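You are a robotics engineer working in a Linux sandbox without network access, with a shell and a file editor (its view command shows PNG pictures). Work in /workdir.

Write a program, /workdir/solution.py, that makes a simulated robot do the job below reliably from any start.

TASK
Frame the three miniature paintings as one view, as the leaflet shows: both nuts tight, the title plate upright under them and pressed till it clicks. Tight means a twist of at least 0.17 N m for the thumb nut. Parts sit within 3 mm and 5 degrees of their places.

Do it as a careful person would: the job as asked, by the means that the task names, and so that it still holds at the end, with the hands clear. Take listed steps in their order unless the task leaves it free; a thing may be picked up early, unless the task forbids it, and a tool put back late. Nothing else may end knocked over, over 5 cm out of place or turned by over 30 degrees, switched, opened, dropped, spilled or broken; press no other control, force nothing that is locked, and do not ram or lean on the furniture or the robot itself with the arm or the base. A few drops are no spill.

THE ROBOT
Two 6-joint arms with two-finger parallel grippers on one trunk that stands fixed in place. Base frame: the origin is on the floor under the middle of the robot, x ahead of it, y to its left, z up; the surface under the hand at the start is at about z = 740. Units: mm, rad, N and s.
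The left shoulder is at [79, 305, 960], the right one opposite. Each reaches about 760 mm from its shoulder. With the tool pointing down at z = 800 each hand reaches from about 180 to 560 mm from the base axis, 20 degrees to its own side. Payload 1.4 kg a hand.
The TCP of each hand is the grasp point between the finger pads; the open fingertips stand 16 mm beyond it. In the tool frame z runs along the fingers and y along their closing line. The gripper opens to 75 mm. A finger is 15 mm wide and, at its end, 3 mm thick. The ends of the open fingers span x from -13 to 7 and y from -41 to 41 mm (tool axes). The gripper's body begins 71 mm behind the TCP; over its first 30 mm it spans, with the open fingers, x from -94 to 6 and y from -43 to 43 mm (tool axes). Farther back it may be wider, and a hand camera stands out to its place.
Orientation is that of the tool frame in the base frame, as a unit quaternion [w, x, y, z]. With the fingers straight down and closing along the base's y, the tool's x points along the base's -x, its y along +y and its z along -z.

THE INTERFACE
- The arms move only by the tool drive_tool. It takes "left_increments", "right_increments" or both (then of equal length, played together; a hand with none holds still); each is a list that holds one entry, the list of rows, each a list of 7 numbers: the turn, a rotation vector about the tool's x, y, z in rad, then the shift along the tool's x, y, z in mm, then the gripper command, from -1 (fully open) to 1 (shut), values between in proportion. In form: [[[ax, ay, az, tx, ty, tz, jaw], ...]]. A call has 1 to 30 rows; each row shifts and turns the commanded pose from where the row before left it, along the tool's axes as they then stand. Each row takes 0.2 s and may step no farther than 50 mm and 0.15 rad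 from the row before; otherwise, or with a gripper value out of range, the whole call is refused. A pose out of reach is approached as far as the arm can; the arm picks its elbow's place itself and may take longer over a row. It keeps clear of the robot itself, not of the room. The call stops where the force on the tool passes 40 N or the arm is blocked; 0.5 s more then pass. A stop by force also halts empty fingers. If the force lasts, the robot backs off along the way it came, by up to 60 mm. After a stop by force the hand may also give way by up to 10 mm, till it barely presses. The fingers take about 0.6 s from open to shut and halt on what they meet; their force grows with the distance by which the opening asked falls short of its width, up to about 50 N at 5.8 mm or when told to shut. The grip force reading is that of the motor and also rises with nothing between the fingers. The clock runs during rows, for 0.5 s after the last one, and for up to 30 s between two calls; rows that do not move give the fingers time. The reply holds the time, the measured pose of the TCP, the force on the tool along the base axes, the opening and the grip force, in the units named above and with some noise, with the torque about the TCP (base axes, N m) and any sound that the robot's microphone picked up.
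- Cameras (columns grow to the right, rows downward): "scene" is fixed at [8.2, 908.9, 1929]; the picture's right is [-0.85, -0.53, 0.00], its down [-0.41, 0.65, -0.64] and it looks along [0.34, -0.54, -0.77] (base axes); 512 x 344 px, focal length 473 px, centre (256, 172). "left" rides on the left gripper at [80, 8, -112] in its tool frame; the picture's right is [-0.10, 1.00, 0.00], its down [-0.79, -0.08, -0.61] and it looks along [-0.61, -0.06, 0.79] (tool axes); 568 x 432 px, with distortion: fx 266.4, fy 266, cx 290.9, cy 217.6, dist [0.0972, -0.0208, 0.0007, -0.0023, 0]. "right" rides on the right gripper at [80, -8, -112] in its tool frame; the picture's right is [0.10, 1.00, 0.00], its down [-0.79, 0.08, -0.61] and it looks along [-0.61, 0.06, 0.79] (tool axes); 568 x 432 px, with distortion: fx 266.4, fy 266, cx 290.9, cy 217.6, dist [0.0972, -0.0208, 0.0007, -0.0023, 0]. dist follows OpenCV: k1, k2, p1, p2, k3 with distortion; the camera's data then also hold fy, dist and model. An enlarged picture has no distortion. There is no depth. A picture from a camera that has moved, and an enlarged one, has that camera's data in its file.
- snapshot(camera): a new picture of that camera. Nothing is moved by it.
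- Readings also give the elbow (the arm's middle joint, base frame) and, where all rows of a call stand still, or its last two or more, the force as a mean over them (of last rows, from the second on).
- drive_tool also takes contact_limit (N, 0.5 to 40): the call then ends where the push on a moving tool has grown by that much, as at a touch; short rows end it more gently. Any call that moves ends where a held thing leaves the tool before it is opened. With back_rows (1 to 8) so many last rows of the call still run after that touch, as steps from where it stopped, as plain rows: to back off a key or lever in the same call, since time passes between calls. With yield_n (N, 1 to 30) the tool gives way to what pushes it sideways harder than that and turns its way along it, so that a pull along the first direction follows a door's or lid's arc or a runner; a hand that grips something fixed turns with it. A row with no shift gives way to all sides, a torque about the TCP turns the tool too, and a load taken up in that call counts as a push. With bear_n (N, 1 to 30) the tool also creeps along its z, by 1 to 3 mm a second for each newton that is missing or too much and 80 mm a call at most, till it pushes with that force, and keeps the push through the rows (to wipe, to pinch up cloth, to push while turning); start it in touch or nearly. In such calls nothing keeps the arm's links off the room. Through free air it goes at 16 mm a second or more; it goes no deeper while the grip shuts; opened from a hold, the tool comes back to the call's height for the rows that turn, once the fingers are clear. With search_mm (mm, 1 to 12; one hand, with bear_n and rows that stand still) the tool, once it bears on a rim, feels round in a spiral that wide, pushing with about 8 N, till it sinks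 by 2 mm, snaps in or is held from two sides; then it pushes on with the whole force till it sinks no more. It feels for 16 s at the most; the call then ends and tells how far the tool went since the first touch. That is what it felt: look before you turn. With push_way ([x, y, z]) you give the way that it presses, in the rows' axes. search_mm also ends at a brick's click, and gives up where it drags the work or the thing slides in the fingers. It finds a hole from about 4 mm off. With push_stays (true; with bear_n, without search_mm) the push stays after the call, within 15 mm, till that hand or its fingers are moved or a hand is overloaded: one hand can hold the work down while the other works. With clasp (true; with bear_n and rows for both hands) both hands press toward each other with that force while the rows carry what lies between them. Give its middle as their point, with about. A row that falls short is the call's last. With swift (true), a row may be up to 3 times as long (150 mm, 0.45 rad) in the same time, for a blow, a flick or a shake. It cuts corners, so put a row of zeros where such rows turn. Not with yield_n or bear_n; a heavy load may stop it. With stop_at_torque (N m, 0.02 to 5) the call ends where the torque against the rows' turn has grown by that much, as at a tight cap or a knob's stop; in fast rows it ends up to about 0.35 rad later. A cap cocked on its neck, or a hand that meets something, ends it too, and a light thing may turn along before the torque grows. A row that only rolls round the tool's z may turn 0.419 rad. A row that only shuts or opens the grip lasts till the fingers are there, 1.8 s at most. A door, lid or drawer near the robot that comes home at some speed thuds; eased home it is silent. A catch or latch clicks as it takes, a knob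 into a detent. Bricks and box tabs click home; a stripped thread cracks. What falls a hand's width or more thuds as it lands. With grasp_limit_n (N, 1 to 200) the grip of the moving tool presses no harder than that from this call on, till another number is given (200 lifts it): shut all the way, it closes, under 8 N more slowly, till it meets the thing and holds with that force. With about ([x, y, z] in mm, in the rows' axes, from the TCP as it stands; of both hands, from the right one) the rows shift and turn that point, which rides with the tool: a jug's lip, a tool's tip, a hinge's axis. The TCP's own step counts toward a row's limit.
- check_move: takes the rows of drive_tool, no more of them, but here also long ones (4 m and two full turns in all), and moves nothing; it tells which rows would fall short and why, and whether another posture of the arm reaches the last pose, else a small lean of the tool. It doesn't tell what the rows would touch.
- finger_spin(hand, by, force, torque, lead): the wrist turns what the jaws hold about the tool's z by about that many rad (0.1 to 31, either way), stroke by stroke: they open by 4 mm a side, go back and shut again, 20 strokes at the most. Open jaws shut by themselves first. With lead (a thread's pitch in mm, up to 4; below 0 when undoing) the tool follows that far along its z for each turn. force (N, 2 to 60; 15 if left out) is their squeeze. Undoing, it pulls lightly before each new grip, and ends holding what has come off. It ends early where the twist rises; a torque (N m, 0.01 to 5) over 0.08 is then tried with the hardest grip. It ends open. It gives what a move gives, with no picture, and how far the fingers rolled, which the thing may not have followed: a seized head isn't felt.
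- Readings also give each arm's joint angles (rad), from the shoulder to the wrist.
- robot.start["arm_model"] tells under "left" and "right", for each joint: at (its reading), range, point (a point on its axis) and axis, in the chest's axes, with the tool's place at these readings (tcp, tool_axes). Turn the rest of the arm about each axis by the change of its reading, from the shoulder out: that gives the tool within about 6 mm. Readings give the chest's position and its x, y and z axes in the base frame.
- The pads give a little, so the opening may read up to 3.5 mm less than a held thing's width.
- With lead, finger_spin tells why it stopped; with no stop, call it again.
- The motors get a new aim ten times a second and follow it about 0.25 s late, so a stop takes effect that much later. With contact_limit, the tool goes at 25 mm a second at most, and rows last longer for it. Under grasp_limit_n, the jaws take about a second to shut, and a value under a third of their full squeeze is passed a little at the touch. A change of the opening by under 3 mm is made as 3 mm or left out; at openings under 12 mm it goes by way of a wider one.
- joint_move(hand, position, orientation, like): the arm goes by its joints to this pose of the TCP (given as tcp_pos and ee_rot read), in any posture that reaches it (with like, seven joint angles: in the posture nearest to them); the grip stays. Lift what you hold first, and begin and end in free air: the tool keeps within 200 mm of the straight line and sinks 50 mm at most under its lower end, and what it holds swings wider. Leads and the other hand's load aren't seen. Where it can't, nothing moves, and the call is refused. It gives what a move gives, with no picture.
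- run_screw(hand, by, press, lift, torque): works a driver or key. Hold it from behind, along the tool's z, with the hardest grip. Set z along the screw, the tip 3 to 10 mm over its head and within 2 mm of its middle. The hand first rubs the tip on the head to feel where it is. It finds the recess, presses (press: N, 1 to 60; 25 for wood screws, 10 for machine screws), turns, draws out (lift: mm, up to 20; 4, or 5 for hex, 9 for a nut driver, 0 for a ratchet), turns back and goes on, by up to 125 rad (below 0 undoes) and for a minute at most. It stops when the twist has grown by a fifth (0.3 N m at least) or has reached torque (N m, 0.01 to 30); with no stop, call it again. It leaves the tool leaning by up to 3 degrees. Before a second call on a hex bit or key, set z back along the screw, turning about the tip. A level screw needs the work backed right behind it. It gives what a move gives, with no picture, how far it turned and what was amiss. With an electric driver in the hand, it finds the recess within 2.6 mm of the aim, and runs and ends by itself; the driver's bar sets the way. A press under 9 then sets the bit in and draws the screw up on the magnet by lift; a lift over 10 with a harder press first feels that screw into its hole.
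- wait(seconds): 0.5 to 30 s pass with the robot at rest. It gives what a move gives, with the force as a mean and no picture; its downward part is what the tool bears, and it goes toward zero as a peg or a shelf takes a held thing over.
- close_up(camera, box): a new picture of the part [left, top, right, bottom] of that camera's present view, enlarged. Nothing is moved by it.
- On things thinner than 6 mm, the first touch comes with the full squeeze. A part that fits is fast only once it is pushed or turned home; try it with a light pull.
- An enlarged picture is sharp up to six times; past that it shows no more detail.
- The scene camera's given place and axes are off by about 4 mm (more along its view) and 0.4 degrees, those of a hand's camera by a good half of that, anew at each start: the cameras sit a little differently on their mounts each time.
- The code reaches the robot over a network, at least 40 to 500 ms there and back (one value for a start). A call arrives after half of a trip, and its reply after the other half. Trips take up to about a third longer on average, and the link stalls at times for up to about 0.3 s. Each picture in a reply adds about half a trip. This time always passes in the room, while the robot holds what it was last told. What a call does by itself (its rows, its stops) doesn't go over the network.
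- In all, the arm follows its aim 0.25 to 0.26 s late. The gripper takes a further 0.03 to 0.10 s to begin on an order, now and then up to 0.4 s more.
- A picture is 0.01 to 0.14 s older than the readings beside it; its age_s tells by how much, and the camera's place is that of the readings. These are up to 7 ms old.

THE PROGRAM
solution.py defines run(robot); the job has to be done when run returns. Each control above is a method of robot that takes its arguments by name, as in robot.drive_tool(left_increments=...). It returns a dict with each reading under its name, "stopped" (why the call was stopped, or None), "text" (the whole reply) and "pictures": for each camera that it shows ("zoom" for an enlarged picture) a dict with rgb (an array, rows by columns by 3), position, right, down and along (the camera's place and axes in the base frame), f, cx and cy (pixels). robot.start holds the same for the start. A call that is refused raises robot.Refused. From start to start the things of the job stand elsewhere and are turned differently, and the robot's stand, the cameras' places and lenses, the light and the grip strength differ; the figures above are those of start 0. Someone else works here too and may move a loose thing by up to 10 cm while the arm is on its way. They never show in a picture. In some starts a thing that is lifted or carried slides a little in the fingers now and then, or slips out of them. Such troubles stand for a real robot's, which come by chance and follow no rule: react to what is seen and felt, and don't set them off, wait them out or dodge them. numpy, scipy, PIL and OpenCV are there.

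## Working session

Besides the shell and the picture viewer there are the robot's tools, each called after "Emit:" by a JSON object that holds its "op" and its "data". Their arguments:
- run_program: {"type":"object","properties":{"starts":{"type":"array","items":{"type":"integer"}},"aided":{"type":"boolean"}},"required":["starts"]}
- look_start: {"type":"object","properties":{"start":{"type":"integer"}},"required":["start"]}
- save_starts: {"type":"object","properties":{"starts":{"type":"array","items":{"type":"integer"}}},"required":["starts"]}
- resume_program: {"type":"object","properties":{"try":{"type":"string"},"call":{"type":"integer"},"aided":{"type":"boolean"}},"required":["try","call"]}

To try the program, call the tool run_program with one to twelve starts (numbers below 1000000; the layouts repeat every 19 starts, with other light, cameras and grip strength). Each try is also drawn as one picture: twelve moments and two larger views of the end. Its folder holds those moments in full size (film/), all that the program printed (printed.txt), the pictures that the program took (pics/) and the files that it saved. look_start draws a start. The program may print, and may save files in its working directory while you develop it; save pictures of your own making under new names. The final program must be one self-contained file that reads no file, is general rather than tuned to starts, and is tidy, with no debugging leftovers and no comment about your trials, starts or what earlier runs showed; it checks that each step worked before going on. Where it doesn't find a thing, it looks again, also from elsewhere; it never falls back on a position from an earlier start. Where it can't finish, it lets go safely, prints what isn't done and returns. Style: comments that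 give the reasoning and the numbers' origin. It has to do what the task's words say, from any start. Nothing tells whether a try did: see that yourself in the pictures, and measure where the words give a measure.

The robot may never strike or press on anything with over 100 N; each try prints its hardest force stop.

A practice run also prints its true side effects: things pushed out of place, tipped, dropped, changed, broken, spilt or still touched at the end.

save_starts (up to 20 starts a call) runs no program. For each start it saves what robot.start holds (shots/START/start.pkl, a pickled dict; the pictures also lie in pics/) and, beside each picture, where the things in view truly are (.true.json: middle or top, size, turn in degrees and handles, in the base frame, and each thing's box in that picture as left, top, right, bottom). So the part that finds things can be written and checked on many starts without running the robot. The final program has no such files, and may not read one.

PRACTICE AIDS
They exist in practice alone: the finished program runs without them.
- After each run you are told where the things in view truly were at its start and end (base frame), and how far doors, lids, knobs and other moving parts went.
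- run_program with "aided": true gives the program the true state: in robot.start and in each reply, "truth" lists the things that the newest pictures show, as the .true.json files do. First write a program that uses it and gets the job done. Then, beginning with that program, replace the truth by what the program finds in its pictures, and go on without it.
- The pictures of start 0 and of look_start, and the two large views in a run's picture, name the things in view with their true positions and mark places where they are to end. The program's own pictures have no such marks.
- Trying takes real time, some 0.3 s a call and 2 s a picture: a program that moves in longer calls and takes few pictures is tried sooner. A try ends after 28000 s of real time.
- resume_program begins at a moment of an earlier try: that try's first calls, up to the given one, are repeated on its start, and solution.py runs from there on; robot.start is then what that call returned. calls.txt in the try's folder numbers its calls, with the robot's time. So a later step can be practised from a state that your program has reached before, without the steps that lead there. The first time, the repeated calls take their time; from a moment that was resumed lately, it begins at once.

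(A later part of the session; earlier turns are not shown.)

```bash
cd /workdir && sed -n 1,420p solution.py
```

```text
import itertools
import re
from collections import namedtuple

import cv2
import numpy as np
from scipy.spatial import ConvexHull
from scipy.spatial.transform import Rotation

# Units are mm, rad, N and s. Poses are 4x4 matrices; most helpers take stacks of them too.

DEG = np.pi / 180
GOLDEN_ANGLE = 137.5 * DEG  # its multiples never bunch up
UP = np.array([0.0, 0.0, 1.0])
DOWN = np.diag([-1.0, 1.0, -1.0, 1.0])  # the tool pointing down and closing along y


def shift(x=0.0, y=0.0, z=0.0):
    x, y, z = np.broadcast_arrays(x, y, z)
    T = np.tile(np.eye(4), x.shape + (1, 1))
    T[..., 0, 3], T[..., 1, 3], T[..., 2, 3] = x, y, z
    return T


def turn(axis, angle):
    """Rotation about axis 0 (x), 1 (y) or 2 (z)."""
    angle = np.asarray(angle, float)
    T = np.tile(np.eye(4), angle.shape + (1, 1))
    i, j = (axis + 1) % 3, (axis + 2) % 3
    T[..., i, i] = T[..., j, j] = np.cos(angle)
    T[..., j, i] = np.sin(angle)
    T[..., i, j] = -np.sin(angle)
    return T


def inv(T):
    out = np.array(T, float)
    out[..., :3, :3] = np.swapaxes(T[..., :3, :3], -1, -2)
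    out[..., :3, 3] = -np.einsum('...ji,...j->...i', T[..., :3, :3], T[..., :3, 3])
    return out


def apply(T, points):
    """Points (n, 3) moved by a pose, or by each of a stack of poses; or one point (3,)."""
    points = np.asarray(points, float)
    if points.ndim == 1:
        return T[..., :3, :3] @ points + T[..., :3, 3]
    return points @ np.swapaxes(T[..., :3, :3], -1, -2) + T[..., None, :3, 3]


def twist(d):
    """The pose of six numbers: a shift and a rotation vector."""
    d = np.asarray(d, float)
    T = shift(d[..., 0], d[..., 1], d[..., 2])
    T[..., :3, :3] = Rotation.from_rotvec(d[..., 3:]).as_matrix()
    return T


def untwist(T):
    return np.concatenate([T[..., :3, 3], Rotation.from_matrix(T[..., :3, :3]).as_rotvec()], -1)


def length(v):
    return np.linalg.norm(v, axis=-1)


def unit(v):
    return v / (length(v)[..., None] + 1e-12)


def wrap(angle):
    return (angle + np.pi) % (2 * np.pi) - np.pi


def heading(T):
    return np.arctan2(T[..., 1, 0], T[..., 0, 0])


def tilt(T):
    return np.arccos(np.clip(T[..., 2, 2], -1, 1))


def levelled(T):
    """A pose that is nearly flat on the table, laid quite flat on it."""
    return shift(z=-T[2, 3]) @ level_frame(T) if abs(T[2, 3]) < 4 and tilt(T) < 0.06 else T


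def level_frame(T):
    return shift(*T[:3, 3]) @ turn(2, heading(T))


def way_up(tool):
    """The steepest direction along the pads of a tool."""
    return unit(UP - tool[:3, 1] * tool[2, 1])


def slid(T, eye, point, rise):
    """T moved along the line of sight from an eye through a point, till it is higher by so much."""
    return shift(*(point - eye) * rise / (point - eye)[2]) @ T


def grid(*axes):
    """All combinations of the axes' values, as one flat array for each axis."""
    return [a.ravel() for a in np.meshgrid(*axes, indexing='ij')]


# ---------------------------------------------------------------------------------------------
# The arm's geometry. Link lengths and joint ranges are those of robot.start['arm_model'].
# Joints: base turn, shoulder, elbow, wrist pitch, wrist swing, roll.

UPPER_ARM = 264.0
FOREARM, FOREARM_BEND = np.hypot(245.0, 60.0), np.arctan2(60.0, 245.0)
STRETCH = UPPER_ARM + FOREARM
JOINT_AXES = (2, 1, 1, 1, 0, 2)
JOINT_LOW = np.array([-2.5, -1.53, 0.04, -1.53, -1.53, -2.055])
JOINT_HIGH = np.array([2.5, 2.05, 3.05, 1.53, 1.53, 2.055])
LINKS = [np.eye(4), shift(20), shift(z=UPPER_ARM) @ turn(1, -np.pi / 2),
         shift(245, 0, 60) @ turn(1, -np.pi / 2), shift(z=-74), np.eye(4)]
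FLANGE = shift(-44, 0, -166.3) @ DOWN
STIFFNESS = np.array([80, 80, 80, 10, 10, 10])  # N m to the rad, from how far the joints trail under load
# Rough link masses (joint, centre, kg) of such an arm; they only give the sag its pattern.
MASSES = [(1, (0, 0, 132), 1.47), (2, (122, 0, 55), 0.98), (3, (0, 0, -55), 0.47),
          (4, (0, 0, -30), 0.4), (5, (-10, 0, -80), 0.8)]


def joint_frames(q):
    frames, T = [], np.eye(4)
    for j in range(6):
        T = T @ LINKS[j] @ turn(JOINT_AXES[j], q[..., j])
        frames.append(T)
    return frames


def forward(q):
    """The tool's pose from the foot of the arm."""
    return joint_frames(q)[-1] @ FLANGE


def inverse(T):
    """Joint angles for tool poses from the foot of the arm, and the stretch left (mm)."""
    R = T[..., :3, :3]
    wrist = T[..., :3, 3] - 44 * R[..., 0] - 166.3 * R[..., 2]
    base = np.arctan2(wrist[..., 1], wrist[..., 0])
    local = turn(2, -base) @ T
    swing = np.arcsin(np.clip(local[..., 1, 2], -1, 1))
    pitch = np.arctan2(local[..., 0, 2], -local[..., 2, 2])
    roll = heading(turn(0, -swing) @ turn(1, pitch) @ local @ DOWN)
    out = length(wrist[..., :2]) - 20 - 74 * np.sin(pitch)
    up = wrist[..., 2] + 74 * np.cos(pitch)
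    far = np.hypot(out, up)
    d = np.clip(far, 20, STRETCH - 1e-6)
    rise = np.arccos((UPPER_ARM ** 2 + d * d - FOREARM ** 2) / (2 * UPPER_ARM * d))
    bend = np.arccos((UPPER_ARM ** 2 + FOREARM ** 2 - d * d) / (2 * UPPER_ARM * FOREARM))
    shoulder = np.pi / 2 - np.arctan2(up, out) - rise
    elbow = np.pi - bend + FOREARM_BEND
    q = np.stack([base, shoulder, elbow, np.pi - pitch - shoulder - elbow, swing, roll], -1)
    return q, STRETCH - far


def unlocked(q):
    """Joint angles with the elbow kept 0.19 rad from straight, which costs 2 mm of reach.
    Any straighter, the arm is erratic and its friction reads as a great force."""
    return q + np.maximum(FOREARM_BEND + 0.19 - q[..., 2:3], 0) * [0, -0.49, 1, -0.51, 0, 0]


def force_torques(q, point, force):
    """The joint torques (N m) with which a point of the tool exerts a force."""
    place = apply(forward(q), point)
    return np.array([np.cross(T[:3, axis], place - T[:3, 3]) @ force for T, axis in zip(joint_frames(q), JOINT_AXES)]) / 1000


def weight_torques(q):
    """The torque (N m) that the arm's own weight puts on each joint."""
    frames, torques = joint_frames(q), np.zeros(q.shape)
    for link, centre, mass in MASSES:
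        place = apply(frames[link], centre)
        for j in range(1, link + 1):
            lever, axis = place - frames[j][..., :3, 3], frames[j][..., :3, JOINT_AXES[j]]
            torques[..., j] += 9.81e-3 * mass * (lever[..., 0] * axis[..., 1] - lever[..., 1] * axis[..., 0])
    return torques


# ---------------------------------------------------------------------------------------------
# Seeing. A thing is a union of convex solids. Its pose is found by laying the edges that it
# should show over the picture and sliding them onto the colour steps that are there.

# Typical colours in even light. Only the direction of a step between two of them is used, in
# log-chroma, which a camera's colour cast and exposure leave alone. None: colour not foreseeable.
PAINTS = dict(table=(112, 160, 135), wood=(228, 197, 145), card=(208, 205, 197), rail=(130, 80, 60),
              brass=(160, 130, 35), steel=(170, 175, 185), white=(235, 235, 235), yellow=(245, 210, 60),
              blue=(50, 110, 210), green=(50, 160, 65), sky=None, hole=None, mirror=None, finger=None)
PAINT = {name: i for i, name in enumerate(PAINTS)}
CHROMA = unit(np.array([[1, -1, 0], [0.5, 0.5, -1]])).T


def log_colour(rgb):
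    return np.log(np.asarray(rgb, np.float32) + 20)  # the offset keeps the grain of dark pixels small


def shear(rgb):
    """Log-chroma (u, v). v runs from blue to yellow; u from green to red, sheared so that sun and shade share it."""
    return log_colour(rgb) @ (CHROMA @ [[1, 0], [-0.3, 1]]).astype(np.float32)


TINT = np.array([log_colour(c) @ CHROMA if c else (np.nan, np.nan) for c in PAINTS.values()])
WARM = [PAINT[name] for name in ('wood', 'card', 'rail')]  # these never look as green as the table


class Solid:
    """The convex hull of some points. Each edge is kept with the normals of its two faces."""

    def __init__(self, points, paint):
        points = np.array(points, float)
        hull = ConvexHull(points)
        self.paint, self.volume = paint, hull.volume
        self.points = points[hull.vertices]
        self.planes = hull.equations[np.unique(hull.equations.round(4) + 0.0, axis=0, return_index=True)[1]]
        self.middle = (points.min(0) + points.max(0)) / 2
        self.radius = length(points - self.middle).max()
        found = []
        for i, (corners, beside) in enumerate(zip(hull.simplices, hull.neighbors)):
            for k in range(3):
                a, b = hull.equations[i, :3], hull.equations[beside[k], :3]
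                if beside[k] > i and a @ b < 0.9999:
                    found.append([points[corners[k - 1]], points[corners[k - 2]], a, b])
        self.edges = np.array(found).reshape(-1, 4, 3)


def box(x, y, size, low, high, paint, bevel=0.0):
    levels = (low, 0), (high - bevel, 0), (high, bevel)
    return Solid([(x + i * (size[0] / 2 - b), y + j * (size[1] / 2 - b), z)
                  for z, b in levels for i in (-1, 1) for j in (-1, 1)], paint)


def peg(x, y, widths, levels, paint, sides=16):
    """A round solid that has these widths, or this one, at these heights."""
    radii = np.broadcast_to(widths, len(levels)) / (1 + np.cos(np.pi / sides))  # the polygon's mean radius is the circle's
    return Solid([(x + r * np.cos(a), y + r * np.sin(a), z)
                  for r, z in zip(radii, levels) for a in np.arange(sides) * 2 * np.pi / sides], paint)


def block(low, high):
    """A box to keep clear of: its pose and half its size."""
    return shift(*np.add(low, high) / 2), np.subtract(high, low) / 2


class Shape:
    def __init__(self, solids, blocks=None):
        self.solids = solids
        self.blocks = blocks or [block(s.points.min(0), s.points.max(0)) for s in solids if np.ptp(s.points[:, 2]) > 2]
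        self.edges = np.concatenate([s.edges for s in solids])
        self.points = np.concatenate([s.points for s in solids])
        self.centre = np.average([s.middle for s in solids], 0, [s.volume for s in solids])
        self.low, self.high = self.points.min(0), self.points.max(0)
        self.corners = np.array(list(itertools.product(*zip(self.low, self.high))))


def cast(rays, bodies):
    """Distance, paint, normal and body number of what unit rays from the origin hit first.
    Behind all bodies lies the table."""
    n = len(rays)
    distance, paint = np.full(n, 1e6), np.full(n, PAINT['table'])
    normal, body = np.zeros((n, 3)), np.full(n, -1)
    for number, (shape, T) in enumerate(bodies):
        origin, ways = inv(T)[:3, 3], rays @ T[:3, :3]
        for solid in shape.solids:
            to = solid.middle - origin
            i = np.flatnonzero(to @ to - (ways @ to) ** 2 < solid.radius ** 2)
            if not len(i):
                continue
            rate = ways[i] @ solid.planes[:, :3].T + 1e-12
            t = -(solid.planes[:, :3] @ origin + solid.planes[:, 3]) / rate
            entries = np.where(rate < 0, t, -1e9)
            face, entry = entries.argmax(1), entries.max(1)
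            hit = (entry < np.where(rate > 0, t, 1e9).min(1)) & (entry > 0) & (entry < distance[i])
            i = i[hit]
            distance[i], paint[i], body[i] = entry[hit], PAINT[solid.paint], number
            normal[i] = solid.planes[face[hit], :3] @ T[:3, :3].T
    return distance, paint, normal, body


class View:
    """A picture, the pose of its camera, and a mask of what the gripper hides."""

    def __init__(self, picture, arm=None):
        self.picture, self.arm = picture, arm
        rgb = np.asarray(picture['rgb'])
        self.height, self.width = rgb.shape[:2]
        self.f = picture['f']
        self.image = cv2.GaussianBlur(rgb.astype(np.float32), (0, 0), 0.7)
        self.free = np.ones(rgb.shape[:2], np.float32)
        # In the sun, colours burn out channel by channel, at a level that differs between pictures.
        self.white = np.maximum(np.percentile(self.image[::3, ::3], 99.7, axis=(0, 1)), 205) - 10
        self.burnt = cv2.dilate((self.image > self.white).any(-1).astype(np.float32), np.ones((5, 5)))
        u, _, v = np.linalg.svd(np.array([picture[k] for k in ('right', 'down', 'along')], float).T)
        self.pose = shift(*picture['position'])
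        self.pose[:3, :3] = u @ v

    def pixels(self, points):
        """Where points given in the camera's frame lie in the picture."""
        p, z = self.picture, np.maximum(points[..., 2], 1.0)
        x, y = points[..., 0] / z, points[..., 1] / z
        if p.get('dist') is not None:
            k1, k2, p1, p2, k3 = p['dist']
            r = np.minimum(x * x + y * y, 2.5)  # the lens model folds back beyond the picture's corners
            g = 1 + r * (k1 + r * (k2 + r * k3))
            x, y = x * g + 2 * p1 * x * y + p2 * (r + 2 * x * x), y * g + p1 * (r + 2 * y * y) + 2 * p2 * x * y
        return np.stack([p['cx'] + p['f'] * x, p['cy'] + p.get('fy', p['f']) * y], -1) - 0.5

    def project(self, points):
        return self.pixels(apply(inv(self.pose), points))

    def sample(self, uv, image=None):
        """Values at a table (rows, columns, 2) of pixel places; 0 outside the picture."""
        uv = np.clip(uv, -9, 9999).astype(np.float32)
        return cv2.remap(self.image if image is None else image, uv[..., 0], uv[..., 1], cv2.INTER_LINEAR)

    def shows(self, uv):
        if not uv.size:
            return np.zeros(uv.shape[:-1], bool)
        return self.sample(np.atleast_3d(uv.T).T if uv.ndim < 3 else uv, self.free).reshape(uv.shape[:-1]) > 0.99

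    def hide(self, hulls, margin):
        """Masks convex hulls given in the camera's frame, with a margin in pixels."""
        mask = np.zeros(self.free.shape, np.uint8)
        for points in hulls:
            points = (points[:, None] + points).reshape(-1, 3) / 2  # midpoints follow the lens's bend
            uv = np.clip(self.pixels(points[points[:, 2] > 15]), -9000, 9000)
            if len(uv):
                cv2.fillConvexPoly(mask, cv2.convexHull(uv.astype(np.int32)), 1)
        self.free[cv2.distanceTransform(1 - mask, cv2.DIST_L2, 3) <= margin] = 0


class Outline:
    """Points, some `gap` pixels apart, on the edges that a shape shows among other bodies."""

    def __init__(self, view, shape, T, others, gap):
        bodies = [(s, inv(view.pose) @ M) for s, M in [(shape, T), *others]]
        M = bodies[0][1]
        a, b = apply(M, shape.edges[:, 0]), apply(M, shape.edges[:, 1])
        n1, n2 = shape.edges[:, 2] @ M[:3, :3].T, shape.edges[:, 3] @ M[:3, :3].T
        seen1, seen2 = (a * n1).sum(1) < 0, (a * n2).sum(1) < 0
        keep = (seen1 ^ seen2) | (seen1 & seen2 & ((n1 * n2).sum(1) < 0.5))  # silhouettes and sharp creases
        a, b = a[keep], b[keep]
        nearest = np.maximum(np.minimum(a[:, 2], b[:, 2]), 90)
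        counts = np.clip(np.ceil(2 * length(b - a) * view.f / nearest / gap), 1, 600).astype(int)
        edge = np.repeat(np.arange(len(a)), counts)
        step = (b - a)[edge] / counts[edge, None]
        X = a[edge] + step * (np.arange(len(edge)) - (np.cumsum(counts) - counts)[edge] + 0.5)[:, None]
        uv, along = view.pixels(X), view.pixels(X + step / 2) - view.pixels(X - step / 2)
        run = np.cumsum(np.minimum(length(along) / gap * np.where(counts[edge] > 2, 1, 1.5), 1))
        keep = (np.diff(np.floor(run), prepend=0) > 0) & (X[:, 2] > 20)
        keep[keep] = view.shows(uv[keep])
        X, uv, along, step = X[keep], uv[keep], unit(along[keep]), step[keep]
        across = np.stack([-along[:, 1], along[:, 0]], 1)

        # Two rays, just either side of each point, tell if it is in sight and what meets there.
        ray, far, spread = unit(X), length(X), 1.2 / view.f
        side = unit(np.cross(ray, step))
        side *= spread * np.sign(((view.pixels(X + side) - uv) * across).sum(1))[:, None]
        (da, db), (pa, pb), (na, nb), (ba, bb) = (
            np.split(v, 2) for v in cast(unit(np.concatenate([ray + side, ray - side])), bodies))
        slack = 6 * spread * far + 0.3
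        own = ((ba == 0) & (abs(da - far) < slack)) | ((bb == 0) & (abs(db - far) < slack))
        marked = (pa != pb) | ((na * nb).sum(1) < 0.6) | (abs(da - db) > 2 * slack + 2)
        horizon = ((pa == PAINT['sky']) | (pb == PAINT['sky'])) & (ba == bb) & ((na * nb).sum(1) > 0.6)  # not straight
        keep = own & marked & ~horizon & (np.minimum(da, db) > far - slack)
        self.view, self.gap = view, gap
        self.points, self.uv, self.across = apply(inv(M), X[keep]), uv[keep], across[keep]
        # The steps in colour that are due: as they are, and with one side or the other burnt out to white.
        (ta, wa), (tb, wb) = ((TINT[p], TINT[p] * (p == PAINT['rail'])[:, None]) for p in (pa[keep], pb[keep]))
        tints = np.nan_to_num([ta - tb, wa - tb, ta - wb]) * (pa != pb)[keep, None]
        self.tints = (unit(tints) * (length(tints) > 0.12)[..., None]).astype(np.float32)
        on_table = (pa == PAINT['table']) | (pb == PAINT['table'])
        self.warm_side = (on_table * (1 * np.isin(pa, WARM) - np.isin(pb, WARM)))[keep]
        self.on_hole = ((pa == PAINT['hole']) | (pb == PAINT['hole']))[keep]
        self.weight = np.where(pa == pb, 0.4, 1.0)[keep]  # mere shading is the weaker witness
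        if keep.any():  # and glare on both sides of an edge is next to none
            sides = view.sample(self.uv[:, None] + self.across[:, None] * np.c_[[-2.5, 2.5]])
            self.weight[((sides > view.white).sum(-1) > 1).all(1)] *= 0.2

    def response(self, a, b, burnt, which=slice(None)):
        """How much the step from colours b to colours a (points, tries, 3) is the one foreseen."""
        step = log_colour(a) - log_colour(b)
        light, colour = step.mean(-1), step @ CHROMA.astype(np.float32)
        plain, a_white, b_white = self.tints[:, which, None]
        tints = np.stack(np.broadcast_arrays(plain, np.where(light[..., None] > 0, a_white, b_white)))
        along = (colour * tints).sum(-1)
        # A step in brightness alone, as at a shadow's edge, counts little where a colour step is due.
        r = np.where(tints.any(-1), np.maximum(along + np.minimum(0.35 * abs(light), 0.03 + abs(along)), 0),
                     0.6 * np.hypot(light, length(colour)))
        return np.maximum(r[0], r[1] * burnt)

    def steps(self, reach):
        """Offsets and strengths (0..1) of the five best colour steps across each point."""
        offsets = np.arange(-reach - 1, reach + 2.0)
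        line = self.uv[:, None] + offsets[:, None] * self.across[:, None]
        aside = self.across[:, None, ::-1] * [1, -1] * self.gap / 3
        colours = sum(self.view.sample(line + k * aside) for k in (-1, 0, 1)) / 3
        free = self.view.shows(line)
        burnt = self.view.sample(line[:, 1:-1], self.view.burnt)
        r = self.response(colours[:, 2:], colours[:, :-2], burnt) * (free[:, 2:] & free[:, :-2])
        before, here, after = r[:, :-2], r[:, 1:-1], r[:, 2:]
        strength = np.where((here >= before) & (here > after), here, 0)
        if self.view.arm.table_green is not None:  # a shadow's edge or a plank's joint has the table on both sides
            warmth = np.clip((shear(colours)[..., 0] - self.view.arm.table_green) / 0.06, 0.1, 1)
            side = self.warm_side[:, None]
            strength *= np.where(side > 0, warmth[:, 4:], np.where(side < 0, warmth[:, :-4], 1))
        strength = np.maximum(strength - 0.7 * np.median(r, axis=1, keepdims=True), 0)  # less the grain
        place = offsets[2:-2] + 0.5 * (before - after) / np.minimum(before - 2 * here + after, -1e-9)
        best = np.argsort(-strength, 1)[:, :5]
        place, s = np.take_along_axis(place, best, 1), np.take_along_axis(strength, best, 1)
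        return place, s * s / (s * s + 0.05 ** 2) * np.sqrt(np.minimum(s / 0.3, 1))

    def jacobian(self, T, pivot):
        """Pixels that each point moves across its edge for a twist of the pivot frame."""
        small = np.array([1e-2] * 3 + [1e-4] * 3)
        moved = inv(self.view.pose) @ pivot @ twist(np.vstack([np.zeros(6), np.diag(small)])) @ inv(pivot) @ T
        uv = self.view.pixels(apply(moved, self.points))
        return ((uv[1:] - uv[0]) * self.across).sum(-1).T / small
```

```bash
cd /workdir && sed -n 420,900p solution.py
```

```text
        return ((uv[1:] - uv[0]) * self.across).sum(-1).T / small


class Fit:
    """pose; score, the share of the foreseen edges that are there; support, their number;
    info, the information that they give on a twist of the pivot frame; hits, how well each is there."""

    def __init__(self, pose, score=0.0, support=0.0, info=None, outlines=(), hits=()):
        self.pose, self.score, self.support, self.info = pose, score, support, info
        self.outlines, self.hits = outlines, hits

    @property
    def merit(self):
        """Like the score where a shape fills a picture, which takes some 150 points, and less where it hides.
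        Holes count threefold: little else tells a nut's top from its underside."""
        weight = np.concatenate([[]] + [o.weight * (1 + 2 * o.on_hole) for o in self.outlines])
        return np.dot(weight, self.hits) / np.sqrt(150 * max(weight.sum(), 1))


def refine(views, shape, T, spread, others=(), pivot=None, start=None, reaches=(12, 6, 3), gap=6):
    """The pose near T that fits best. spread: how far it may be off along the pivot's six axes."""
    pivot = T if pivot is None else pivot
    prior = np.diag(np.asarray(spread, float) ** -2)
    pose = T if start is None else start
    for reach in reaches:
        outlines = [o for o in (Outline(v, shape, pose, others, gap) for v in views) if len(o.uv)]
        if not outlines:
            return Fit(pose)
        so_far = untwist(inv(pivot) @ pose @ inv(T) @ pivot)
        frame = pivot @ twist(so_far)
        J = np.concatenate([o.jacobian(pose, frame) for o in outlines])
        weight = np.concatenate([o.weight for o in outlines])
        place, strength = (np.concatenate(v) for v in zip(*[o.steps(reach + 3) for o in outlines]))
        d = np.zeros(6)
        # Each point is drawn to the steps near it; "near" narrows as the fit settles.
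        for near in np.geomspace(reach / 2, max(reach / 6, 0.6), 6):
            off = place - (J @ d)[:, None]
            pull = strength * np.exp(-0.5 * (off / near) ** 2)
            total = pull.sum(1)
            weighted = J.T * (weight * total / (total + 0.08) / (2 * near) ** 2)
            info = weighted @ J
            d += np.linalg.solve(info + prior, weighted @ ((pull * off).sum(1) / (total + 1e-9)) - prior @ (so_far + d))
        pose = frame @ twist(d) @ inv(frame) @ pose
    hits = (strength * np.exp(-0.5 * (place - (J @ d)[:, None]) ** 2)).max(1)
    return Fit(pose, weight @ hits / weight.sum(), weight @ hits, info, outlines, hits)


def search(view, shape, T, offsets, others=(), pivot=None, keep=3, blur=2.0):
    """The few best, and clearly different, of the poses T moved by twists of the pivot."""
    pivot = T if pivot is None else pivot
    outline = Outline(view, shape, T, others, 10)
    if len(outline.uv) < 5:
        return []
    some = np.linspace(0, len(outline.uv) - 1, min(140, len(outline.uv))).astype(int)
    image = cv2.GaussianBlur(view.image, (0, 0), 0.7 * blur)
    poses = pivot @ twist(offsets) @ inv(pivot) @ T
    across, scores, marks = outline.across[some, None] * blur, [], []
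    for batch in np.array_split(poses, len(poses) // 2000 + 1):
        uv = view.pixels(apply(inv(view.pose) @ batch, outline.points[some])).swapaxes(0, 1)
        a, b = uv + across, uv - across
        r = outline.response(view.sample(a, image), view.sample(b, image), view.sample(uv, view.burnt), some)
        r *= view.shows(a) & view.shows(b)
        scores.append(outline.weight[some] @ (r / (r + 0.1)))
        marks.append(uv[::len(uv) // 8 + 1])
    scores, marks, best = np.concatenate(scores), np.concatenate(marks, 1), []
    while len(best) < keep and scores.max() > 0:
        k = scores.argmax()
        best.append(poses[k])
        scores[length(marks - marks[:, k:k + 1]).mean(0) < 3 * blur] = 0
    return best


def planar(reach, step, angles=(0.0,)):
    """Twists that cover a square of the xy plane, each with the given turns about z."""
    side = np.arange(-reach, reach + 1e-6, step)
    x, y, angle = grid(side, side, angles)
    return np.stack([x, y, 0 * x, 0 * x, 0 * x, angle], -1)


# ---------------------------------------------------------------------------------------------
# The things, as measured in close pictures. Each has its origin in the middle of its underside.

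# The board's x runs from the left painting to the right one, its y from the title to the sky.
BOARD_TOP, SEAT = 14.0, 14.8  # the board's edge, and the level at which parts lie on it
STUD_X, STUD_TOP, DOWEL_Y, DOWEL_TOP = 140.0, 47.6, 54.0, 37.0
BLOCK_X, BLOCK_TOP = 76.0, 22.3


def board_shape():
    solids = [box(0, 0, (341.7, 169.9), 0, 5.7, 'wood', 0.5), box(0, 0, (302, 130), 5.7, BOARD_TOP, 'card')]
    solids += [box(k * BLOCK_X, 0, (49.2, 29.2), BOARD_TOP, BLOCK_TOP, 'wood', 1.5) for k in (-1, 0, 1)]
    for i in (-1, 1):
        solids.append(peg(i * STUD_X, 0, (5.4, 5.4, 3.4), (BOARD_TOP, STUD_TOP - 2, STUD_TOP), 'brass'))
        for j in (-1, 1):
            solids += [peg(i * STUD_X, j * DOWEL_Y, (7.6, 7.6, 5.4), (BOARD_TOP, DOWEL_TOP - 2.5, DOWEL_TOP), 'wood'),
                       box(i * 159.3, j * 58.2, (15.6, 46), 5.7, 12.3, 'wood', 0.5),
                       box(i * 136.3, j * 73.3, (30, 15.6), 5.7, 12.3, 'wood', 0.5),
                       peg(i * 159, j * 73, 6, (12.3, 12.8), 'steel')]
    return Shape(solids, [block((-171, -85, 0), (171, 85, BOARD_TOP))] +
                 [block(s.points.min(0), s.points.max(0)) for s in solids if s.points[:, 2].max() > BOARD_TOP])


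BOARD = board_shape()

RAIL_WIDTH, RAIL_HEIGHT, LAP = 22.0, 20.0, 10.0


def hole(x, width, *levels):
    """The mouths of a hole: in a top face at the first level, and in an underside at the second."""
    return [peg(x, 0, width, (z - 0.5 * k, z + 0.05 * k), 'hole') for z, k in zip(levels, (1, -1))]


def long_rail(marked):
    solids = [box(0, 0, (302, RAIL_WIDTH), 0, LAP, 'rail'), box(0, 0, (258, RAIL_WIDTH), LAP, RAIL_HEIGHT, 'rail')]
    solids += hole(-STUD_X, 9, LAP, 0) + hole(STUD_X, 9, LAP, 0)
    if marked:
        solids += [box(0, 0, (24, 15), 19.5, RAIL_HEIGHT + 0.1, 'white')] + hole(-17, 5, RAIL_HEIGHT) + hole(17, 5, RAIL_HEIGHT)
    return Shape(solids)


PLAIN_RAIL, MARKED_RAIL = long_rail(False), long_rail(True)
SHORT_RAIL = Shape([box(0, 0, (130, RAIL_WIDTH), LAP, RAIL_HEIGHT, 'rail'), box(0, 0, (86, RAIL_WIDTH), 0, LAP, 'rail')] +
                   hole(0, 6.8, RAIL_HEIGHT, 0) + hole(-DOWEL_Y, 9, RAIL_HEIGHT, LAP) + hole(DOWEL_Y, 9, RAIL_HEIGHT, LAP))
# The green painting's sky has the table's hue, so only brightness marks its edges.
PAINTINGS = {paint: Shape([box(0, 0, (70, 50), 0, 16, paint)] + [box(0, 18, (70, 14), 15.9, 16.05, 'sky')] * (paint == 'green'))
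             for paint in ('yellow', 'blue', 'green')}
NUT = Shape([peg(0, 0, (21.9, 23, 23, 21.8), (4, 5.3, 12.2, 13.95), 'brass', 24), peg(0, 0, 14, (0.04, 4), 'brass', 24)] +
            [peg(0, 0, width, levels, 'mirror', 24) for width, levels in ((21.8, (13, 14)), (21.8, (3.95, 5)), (13.9, (0, 1)))] +
            hole(0, 6.7, 14, 0))
THREAD, PITCH = 6.0, 1.0  # a nut drops onto its stud until it is this far from the rail
# The plate shares its rest's frame, so that its pins end 10 mm over its origin.
REST = Shape([box(0, 0, (70, 40), 0, 4.3, 'wood', 0.5), box(0, 0, (54, 10.8), 4.3, 16, 'wood', 0.5)])
PLATE = Shape([box(0, 0, (47.9, 14.8), 16, 20, 'brass')] + [peg(x, 0, 4, (10, 16), 'brass') for x in (-17, 17)])
PLATE_ON_REST = Shape(REST.solids + PLATE.solids[:1])

# What the faces show, as on the leaflet, in a few brush strokes: colour, width, x and y of both ends.
# Each comes with half the size of the face's plain middle, and with its ground colour.
WHITE, RED, LEAVES, BARK, INK = (175, 170, 170), (140, 45, 35), (25, 65, 35), (65, 50, 30), (70, 65, 55)
MOTIFS = dict(
    # A pale sky, the sun, a house, its roof, a corner of the sea.
    yellow=((33, 23), (165, 130, 20), [((155, 150, 85), 30, -35, 20.5, 35, 19), (WHITE, 11, -16.5, 14.5, -16.5, 14.5),
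                                       (WHITE, 9, 4, -1, 11, -1), (RED, 4, 3, 5, 13, 5), (RED, 5, 8, 6.5, 8, 6.5),
                                       ((40, 90, 180), 5, 32, 2, 35, -2)]),
    # The sky, a boat's sails and hull, the two shores.
    blue=((33, 23), (30, 70, 150), [((100, 140, 185), 30, -45, 19, 45, 19), (WHITE, 4, -4, -6, -2.5, 9),
                                    (WHITE, 5, 3, -6, -1.5, 4), (RED, 4, -5, -11, 5, -11),
                                    ((165, 150, 30), 8, -37, -9, -29, -25), ((30, 100, 40), 8, 38, -6, 27, -25)]),
    # The sky and three trees.
    green=((33, 23), (35, 110, 45), [((115, 160, 125), 30, -45, 19, 45, 19), (LEAVES, 20, -17.5, 7, -17.5, 7),
                                     (LEAVES, 18, 1.5, 9, 1.5, 9), (LEAVES, 26, 20, 5, 20, 5), (BARK, 3, -17.5, -4, -17.5, -9),
                                     (BARK, 2, 1.5, -1, 1.5, -5), (BARK, 3, 20.5, -9, 20.5, -16)]),
    # The thick strokes of THE BAY.
    plate=((20, 5), (160, 130, 35), [(INK, 1, *ends) for ends in (
        (-15.2, -2.5, -15.2, 2.5), (-17, 2.5, -13.4, 2.5), (-11, -2.5, -11, 2.5), (-7.2, -2.5, -7.2, 2.5), (-4.5, -2.5, -4.5, 2.5),
        (2.8, -2.5, 2.8, 2.5), (5.6, 2, 6, -2), (10, 2.2, 12, -2.5), (13.3, 2.5, 15, -0.3), (15, -0.3, 15, -2.5))]))

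# The leaflet stands like a tent; its origin is in the middle of its front foot.
LEAFLET = Shape([Solid([(i * 211.5, y, z) for i in (-1, 1) for y, z in ((0, 0), (0, 2), (149, 262), (200, 0))], 'card')],
                [(turn(0, -30 * DEG) @ shift(0, 85, 151), np.array([215, 88, 154]))])
# The room over the frame's inside. What falls there may end in the narrow gaps round the paintings.
WELL = Shape([box(0, 0, (258, 86), 0, 400, 'card')])
# The shelf that carries the arms, in the base frame, with the room around it that the robot keeps free.
SHELF = Shape([box(-22, 0, (420, 900), 822, 925, 'steel')] + [box(59, y, (130, 130), 905, 1010, 'steel') for y in (-305, 305)])

# A finger's sections from its tip back, in the tool's frame: z, x from, x to, y from, y to
# (y from the pad's face outward).
FINGER = [(16, -4.7, 7.2, 0, 2.85), (-6, -29.9, 7, 1.75, 6.9), (-45, -66.1, 7, 4.6, 33.2), (-64, -92, 7, 4.6, 33.2)]


def finger_hulls(opening):
    """Three hulls for each finger, the two tips first."""
    return [np.array([(x, side * (opening / 2 + y), z) for z, back, front, inner, outer in FINGER[k:k + 2]
                      for x in (back, front) for y in (inner, outer)])
            for k in range(len(FINGER) - 1) for side in (-1, 1)]


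PAD = shift(1, 0, 10)  # the middle of the pads' ends, which do the gripping
GRIPPER_BODY = np.array(list(itertools.product((-94, 7), (-66, 66), (-59, -112))), float)


# ---------------------------------------------------------------------------------------------
# An arm, with a model of how its readings differ from the truth. The world frame is the
# board's: its origin on the table under the board's middle, x to the right, y away from the robot.

TABLE_HEIGHT = 740.0
OFFSETS, SAG, FOOT, MOUNT = slice(0, 6), slice(6, 12), slice(12, 18), slice(18, 24)
# Expected size of the errors. The joints' zero points are off, most at the wrist; joints sag
# (rad per N m); the foot's place is free, as the board defines the frame; the camera sits off.
ERROR_MEAN = np.r_[np.zeros(6), np.array([0, 0.03, 0.03, 0.3, 0.55, 0]) * DEG, np.zeros(12)]
ERROR_SPREAD = np.r_[np.array([0.3, 0.8, 0.8, 3, 3, 3]) * DEG, np.array([1e-3, 0.06, 0.06, 0.25, 0.3, 1e-3]) * DEG,
                     50, 50, 25, 0.3 * DEG, 0.9 * DEG, 5 * DEG, 2.4, 2.4, 2.4, [0.25 * DEG] * 3]
UNEXPLAINED = np.diag([0.5] * 3 + [0.12 * DEG] * 3) ** 2  # what such a model leaves over, at the tool


class Arm:
    def __init__(self, robot, name):
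        self.robot, self.name = robot, name
        start = robot.start
        model = start['arm_model'][name]
        chest = np.array(start['chest position']).round()
        self.foot = shift(*(chest + np.r_[model['point'][0][:2], model['point'][1][2]]))
        self.outward = np.sign(self.foot[1, 3])
        self.heard_snap = False
        self.take(start)
        self.aim = self.foot @ forward(self.q)  # the commanded pose, from which the rows count
        self.jaw = 75.0
        self.bias = np.zeros(6)  # what the joints are told beyond their aim, against friction and sag
        self.load = None  # the thing in the fingers and the grasp, as last seen
        self.taken = None  # the grasp as it was at first: with the thing squared by the pads, and without
        self.table_green = None  # the table's hue in this arm's camera
        self.mount = inv(self.aim) @ View(start['pictures'][name]).pose
        self.forget()
        self.lens = self.view(start['pictures'][name])  # the plain view, with the open fingers masked
        self.parked = False

    # ----- readings and the error model

    def forget(self):
        self.stand = turn(2, np.pi / 2) @ shift(-500, 0, -TABLE_HEIGHT) @ self.foot  # until the board is found
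        self.errors = ERROR_MEAN.copy()
        self.prior_mean, self.prior_info = ERROR_MEAN.copy(), np.diag(ERROR_SPREAD ** -2)
        self.sightings = []

    def take(self, reply):
        a, s = reply[self.name + '_joint angles'], -self.outward
        self.q = np.array([s * a[0], a[1], a[3], a[4], s * (np.pi / 2 - a[5]), -s * a[6]])
        self.opening = reply[self.name + '_opening']
        self.reply = reply
        self.heard_snap |= bool(re.search('heard.*(snap|click)', reply.get('text', '')))

    def tool_at(self, q, errors=None):
        e = self.errors if errors is None else errors
        return self.stand @ twist(e[FOOT]) @ forward(q + e[OFFSETS] + e[SAG] * weight_torques(q))

    def camera_in_tool(self, errors=None):
        return twist((self.errors if errors is None else errors)[MOUNT]) @ self.mount

    @property
    def pose(self):
        return self.tool_at(self.q)

    @property
    def base(self):
        return self.stand @ twist(self.errors[FOOT])

    def joints(self, T):
        """The readings at which the tool is truly at T, or as near as the joints allow."""
        true = inverse(inv(self.base) @ T)[0]
        q = true - self.errors[OFFSETS] - self.errors[SAG] * weight_torques(true)
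        return np.clip(unlocked(q), JOINT_LOW, JOINT_HIGH)

    def room(self, T):
        """How far poses are from the arm's limits: mm of stretch, a degree of a joint counting as 2."""
        q, stretch = inverse(inv(self.base) @ T)
        margin = np.minimum(*[np.minimum(v - JOINT_LOW, JOINT_HIGH - v) for v in (q, q - self.errors[OFFSETS])])
        return np.minimum(stretch, 2 * margin.min(-1) / DEG)

    def learn(self, view, fit, pivot):
        """Takes in a fit of the board, which truly lies at the origin, and refits the model."""
        info = np.linalg.inv(np.linalg.inv(fit.info + 1e-4 * np.eye(6)) + UNEXPLAINED)
        self.sightings.append((view.q, inv(fit.pose) @ view.pose, inv(view.pose) @ pivot, np.linalg.cholesky(info)))
        q, cameras, pivots, roots = (np.array(v) for v in zip(*self.sightings))

        def misfit(e):
            off = untwist(inv(cameras @ pivots) @ self.tool_at(q, e) @ self.camera_in_tool(e) @ pivots)
            return np.einsum('nij,ni->nj', roots, off)

        for turn_number in range(4):
            r = misfit(self.errors)
            J = np.stack([misfit(self.errors + d) - r for d in np.diag(ERROR_SPREAD * 1e-4)], -1) / (ERROR_SPREAD * 1e-4)
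            # From the second round on, a sighting that disagrees with the rest counts for little.
            trust = 1 / (1 + (turn_number > 0) * (r * r).sum(1) / 30)
            self.errors = self.errors - np.linalg.solve(
                np.einsum('n,nia,nib->ab', trust, J, J) + self.prior_info,
                np.einsum('n,nia,ni->a', trust, J, r) + self.prior_info @ (self.errors - self.prior_mean))
        self.misfit = length(misfit(self.errors))

    def fit_fingers(self, view):
        """Measures how the camera sits on the gripper from where the open fingers show."""
        fingers, tool = Shape([Solid(h, 'finger') for h in finger_hulls(view.opening)[:4]]), self.tool_at(view.q)
        fits = [refine([view], fingers, tool, ERROR_SPREAD[MOUNT], start=guess, reaches=(10, 6, 4, 3))
                for guess in search(view, fingers, tool, planar(9, 0.5), keep=2, blur=3)]
        fit = max(fits, key=lambda f: f.score, default=Fit(tool))
        if fit.score < 0.25:
            return False
        self.errors[MOUNT] = self.prior_mean[MOUNT] = untwist(inv(fit.pose) @ tool)
        known = np.linalg.inv(fit.info + self.prior_info[MOUNT, MOUNT]) + np.diag([0.4] * 3 + [0] * 3) ** 2
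        self.prior_info[MOUNT, MOUNT] = np.linalg.inv(known)
        return True

    # ----- pictures

    def place(self, view):
        view.pose = self.tool_at(view.q) @ self.camera_in_tool()
        return view

    def view(self, picture, masked=True):
        view = View(picture, self)
        self.q = view.q = inverse(inv(self.foot) @ view.pose @ inv(self.mount))[0]
        view.opening = self.opening
        if masked:
            to_camera = inv(self.camera_in_tool())
            view.hide([apply(to_camera, h) for h in finger_hulls(self.opening) + [GRIPPER_BODY]], 2 + view.f / 90)
        return self.place(view)

    def snapshot(self):
        return self.view(self.robot.snapshot(camera=self.name)['pictures'][self.name])

    def close_up(self, points, most=4.0, masked=True):
        """An enlarged picture of the part of the view that holds these points."""
        size = np.array([self.lens.width, self.lens.height], float)
        uv = np.clip(self.lens.pixels(apply(inv(self.pose @ self.camera_in_tool()), points)), 0, size)
        half = size / 2 * np.clip(((np.ptp(uv, axis=0) + 24) / size).max(), 1 / most, 0.8)
        middle = np.clip((uv.min(0) + uv.max(0)) / 2, half, size - half)
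        reply = self.robot.close_up(camera=self.name, box=np.r_[middle - half, middle + half].tolist())
        return self.view(reply['pictures']['zoom'], masked)

    # ----- motion

    def send(self, aims, jaws=None, **options):
        """Drives through commanded poses, one to a row. Returns why it stopped early, or None."""
        jaws = np.full(len(aims), self.jaw) if jaws is None else jaws
        self.parked = False
        aims = np.concatenate([[self.aim], aims])
        steps = untwist(inv(aims[:-1]) @ aims[1:])
        size = np.maximum(length(steps[:, :3]) / 49, length(steps[:, 3:]) / 0.147)  # in a row's limits
        counts = (size / (3 if options.get('swift') else 1) + 1).astype(int)
        aims = np.concatenate([a @ twist(np.arange(1, n + 1)[:, None] / n * step) for a, step, n in zip(aims, steps, counts)])
        jaws = np.repeat(jaws, counts)
        for i in range(0, len(aims), 30):
            part = aims[i:i + 30]
            steps = untwist(inv(np.concatenate([[self.aim], part[:-1]])) @ part)
            rows = np.c_[steps[:, 3:], steps[:, :3], 1 - np.clip(jaws[i:i + 30], 0, 75) / 37.5]
            self.take(self.robot.drive_tool(**{self.name + '_increments': [rows.tolist()]}, **options))
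            self.aim, self.jaw = part[-1], jaws[i:i + 30][-1]
            short = re.search(r'out of reach.*short by ([\d.]+) mm', self.reply['text'])
            trouble = self.reply['stopped'] or (short and float(short[1]) > 4 and short[0])
            if trouble:  # the next rows then count from where the arm got to
                self.aim, self.bias = self.foot @ forward(self.q), np.zeros(6)
                return trouble
        return None

    def follow(self, path, speed=40.0, jaw=None, rest=0, **options):
        """Drives through a list of joint readings, `speed` mm a row at most, easing in and out."""
        path = np.vstack([inverse(inv(self.foot) @ self.aim)[0], path])
        path = np.vstack([np.linspace(a, b, int(abs(b - a).max() / 0.03) + 1, endpoint=False)
                          for a, b in zip(path, path[1:])] + [path[-1]])
        poses = forward(path)
        steps = untwist(inv(poses[:-1]) @ poses[1:])
        # 350 mm to the radian keeps a row's turn under the limit of 0.15 rad at any speed used.
        way = np.r_[0, np.cumsum(np.maximum(length(steps[:, :3]), 350 * length(steps[:, 3:])) + 1e-9)]
        count = int(way[-1] / speed + 0.999) + 2 * (way[-1] > speed)
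        pace = np.minimum(np.minimum(np.arange(count) + 1, count - np.arange(count)), 3) if count else np.ones(1)
        marks = np.r_[np.cumsum(pace) / pace.sum() * way[-1], [way[-1]] * rest]
        aims = self.foot @ forward(unlocked(np.stack([np.interp(marks, way, v) for v in path.T], -1)))
        return self.send(aims, None if jaw is None else np.full(len(aims), float(jaw)), **options)

    @property
    def target(self):
        """The true pose that the arm was last sent to."""
        return self.tool_at(inverse(inv(self.foot) @ self.aim)[0] - self.bias)

    def within_reach(self, T):
        """Poses that are too far out, drawn in toward the arm's foot."""
        for _ in range(2):
            short = np.maximum(3 - inverse(inv(self.base) @ T)[1], 0)
            way = unit((self.base[:3, 3] - T[..., :3, 3]) * [1, 1, 0]) * short[..., None]
            T = shift(way[..., 0], way[..., 1]) @ T
        return T

    def glide(self, *poses, speed=12.0, **options):
        """Moves in straight lines through true poses."""
        path = [a @ twist(np.linspace(0, 1, 9)[1:, None] * untwist(inv(a) @ b)) for a, b in zip((self.target,) + poses, poses)]
        return self.follow(self.joints(np.concatenate(path)) + self.bias, speed, **options)

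    def steer(self, poses, **options):
        """Drives through true poses, one to a row."""
        return self.send(self.foot @ forward(unlocked(self.joints(poses.reshape(-1, 4, 4)) + self.bias)), **options)

    def miss(self, T, points):
        """How far points of the tool are from where they are at T: the most sideways, and each in height."""
        off = apply(self.pose, points) - apply(T, points)
        return length(off[:, :2]).max(), off[:, 2]

    def height(self, T):
        """How much higher the pads are than at T."""
        return self.miss(T, [PAD[:3, 3]])[1][0]

    def miss_by(self, change):
        return length((forward(self.q + change) - forward(self.q))[:3, 3])

    def arrive(self, T, within, points=((0, 0, 10),), tries=4):
        """Comes down to T until these points of the tool are within so much, sideways and in height.
        Joints stick and then jump, so small nudges do not work. Coming down anew each time, they
        trail alike each time, and a further descent has none of them to turn round."""
        aside = 0
        for attempt in range(tries):
            if self.glide(shift(z=25 if aside > 8 else 10) @ T, T, speed=5):  # that far off, it is caught on something
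                return False
            aside, up = self.miss(T, points)
            if aside < within[0] and abs(up.mean()) < within[1]:
                return True
            if attempt + 1 < tries:
                self.bias = self.bias + (0.7 if attempt else 1) * (self.joints(T) - self.q)
                self.bias /= max(abs(self.bias).max() / (6 * DEG), self.miss_by(self.bias) / 14, 1)  # in case it is blocked
        return False

    def push(self, T, force, point=(0, 0, 10), sway=0.0):
        """Pushes straight down with a point of a tool that is held up at T. Merely aiming lower
        would push outward, too, by half as much and more, and that jams.
        With a sway (mm) the hand circles and turns to and fro meanwhile, to feel for an opening.
        The soft arm drags a part along only while it presses lightly, so the push grows from nothing."""
        q = self.joints(T)
        lean = force_torques(q, point, self.base[:3, :3].T @ -UP * force) / STIFFNESS
        path = [q + lean / 2]
        if sway:
            angle, pads = np.arange(26) * 2 * np.pi / 7, shift(*apply(T, point))
            circle = shift(sway * np.cos(angle), sway * np.sin(angle)) @ pads @ turn(2, sway / 200 * np.sin(1.4 * angle)) @ inv(pads) @ T
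            path = self.joints(circle) + np.linspace(0, 1, len(angle))[:, None] * lean
        return self.send(self.foot @ forward(unlocked(np.vstack([path, q + lean, q + lean]) + self.bias)))

    def relax(self):
        """Stops pushing, so that the hand stays where it is when it lets go."""
        self.follow([self.q + self.bias / 2])

    def grip(self, opening, **options):
        """Opens or shuts the fingers; a row that does only this lasts until they are there."""
        self.send(self.aim[None], np.array([float(opening)]), **options)


# ---------------------------------------------------------------------------------------------
# A map of the table's colours, from any number of views, in which things are looked for.

# Each colour's log-chroma less the table's in the same picture: middle (u, v) and spread (u, v).
COLOURS = dict(table=(0, 0, 0.04, 0.09), card=(0.16, 0, 0.035, 0.08), wood=(0.18, 0.21, 0.035, 0.08),
               rail=(0.27, 0.23, 0.045, 0.13), brass=(0.11, 0.5, 0.05, 0.14), yellow=(-0.03, 0.9, 0.08, 0.28),
               blue=(-0.03, -0.6, 0.08, 0.22), green=(-0.34, 0.1, 0.11, 0.11))
COLOUR = {name: i for i, name in enumerate(COLOURS)}
TABLE_CHROMA = np.array([-0.16, 0.03])  # before a camera's colour cast, which adds up to 0.1


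def table_chroma(view):
    """The table's colour in a view: the commonest one near to what is expected."""
    all_over, chroma = shear(view.image[::4, ::4][view.free[::4, ::4] > 0]), TABLE_CHROMA
    for spread in (0.06, 0.12), (0.04, 0.08), (0.03, 0.06):
        weight = np.exp(-0.5 * (((all_over - chroma) / spread) ** 2).sum(1))
        chroma = (weight @ all_over + 30 * chroma) / (weight.sum() + 30)
    return chroma.astype(np.float32)


def colour_shares(view, rgb):
    """How much each of these colours from a view belongs to each entry of COLOURS."""
    table = np.array(list(COLOURS.values()), np.float32)
    off = (((shear(rgb) - table_chroma(view))[..., None, :] - table[:, :2]) / table[:, 2:]) ** 2
    share = np.exp(-0.5 * off.sum(-1))
    share[(rgb > view.white).all(-1)] = np.eye(len(COLOURS))[COLOUR['card']]  # glare has no colour cast
    share /= share.sum(-1, keepdims=True) + 0.01
    # In deep shade the table's light gives a rail the hue of pale wood, which itself is seldom that dark.
    share[..., COLOUR['rail']] += share[..., COLOUR['wood']] * np.clip((75 - rgb.mean(-1)) / 25, 0, 1)
    return share


class TableMap:
    CELL = 2.5

    def __init__(self, views, middle=(0, 50), reach=(800, 470), height=12.0):
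        self.origin = np.subtract(middle, reach)
        x, y = np.meshgrid(*(o + np.arange(0, 2 * r, self.CELL) for o, r in zip(self.origin, reach)))
        self.places = np.stack([x, y, 0 * x + height], -1)
        self.weight, shares = np.zeros(x.shape, np.float32), np.zeros(x.shape + (len(COLOURS),), np.float32)
        for view in views:
            ray = self.places - view.pose[:3, 3]
            steep = -ray[..., 2] / length(ray)
            uv = view.project(self.places)
            seen = view.shows(uv) & (steep > 0.3) & (unit(ray) @ view.pose[:3, 2] > 0.5)
            # Steep and near views count most: in slanting ones a thing's height smears it.
            weight, rgb = (steep ** 3 * np.minimum(view.f / length(ray), 1.2))[seen] ** 2, view.sample(uv)[seen]
            weight *= np.where((rgb > view.white).sum(-1) > 1, 0.15, 1)  # glare may be less from elsewhere
            shares[seen] += weight[:, None] * colour_shares(view, rgb)
            self.weight[seen] += weight
        self.seen = (self.weight > 0).astype(np.float32)
```

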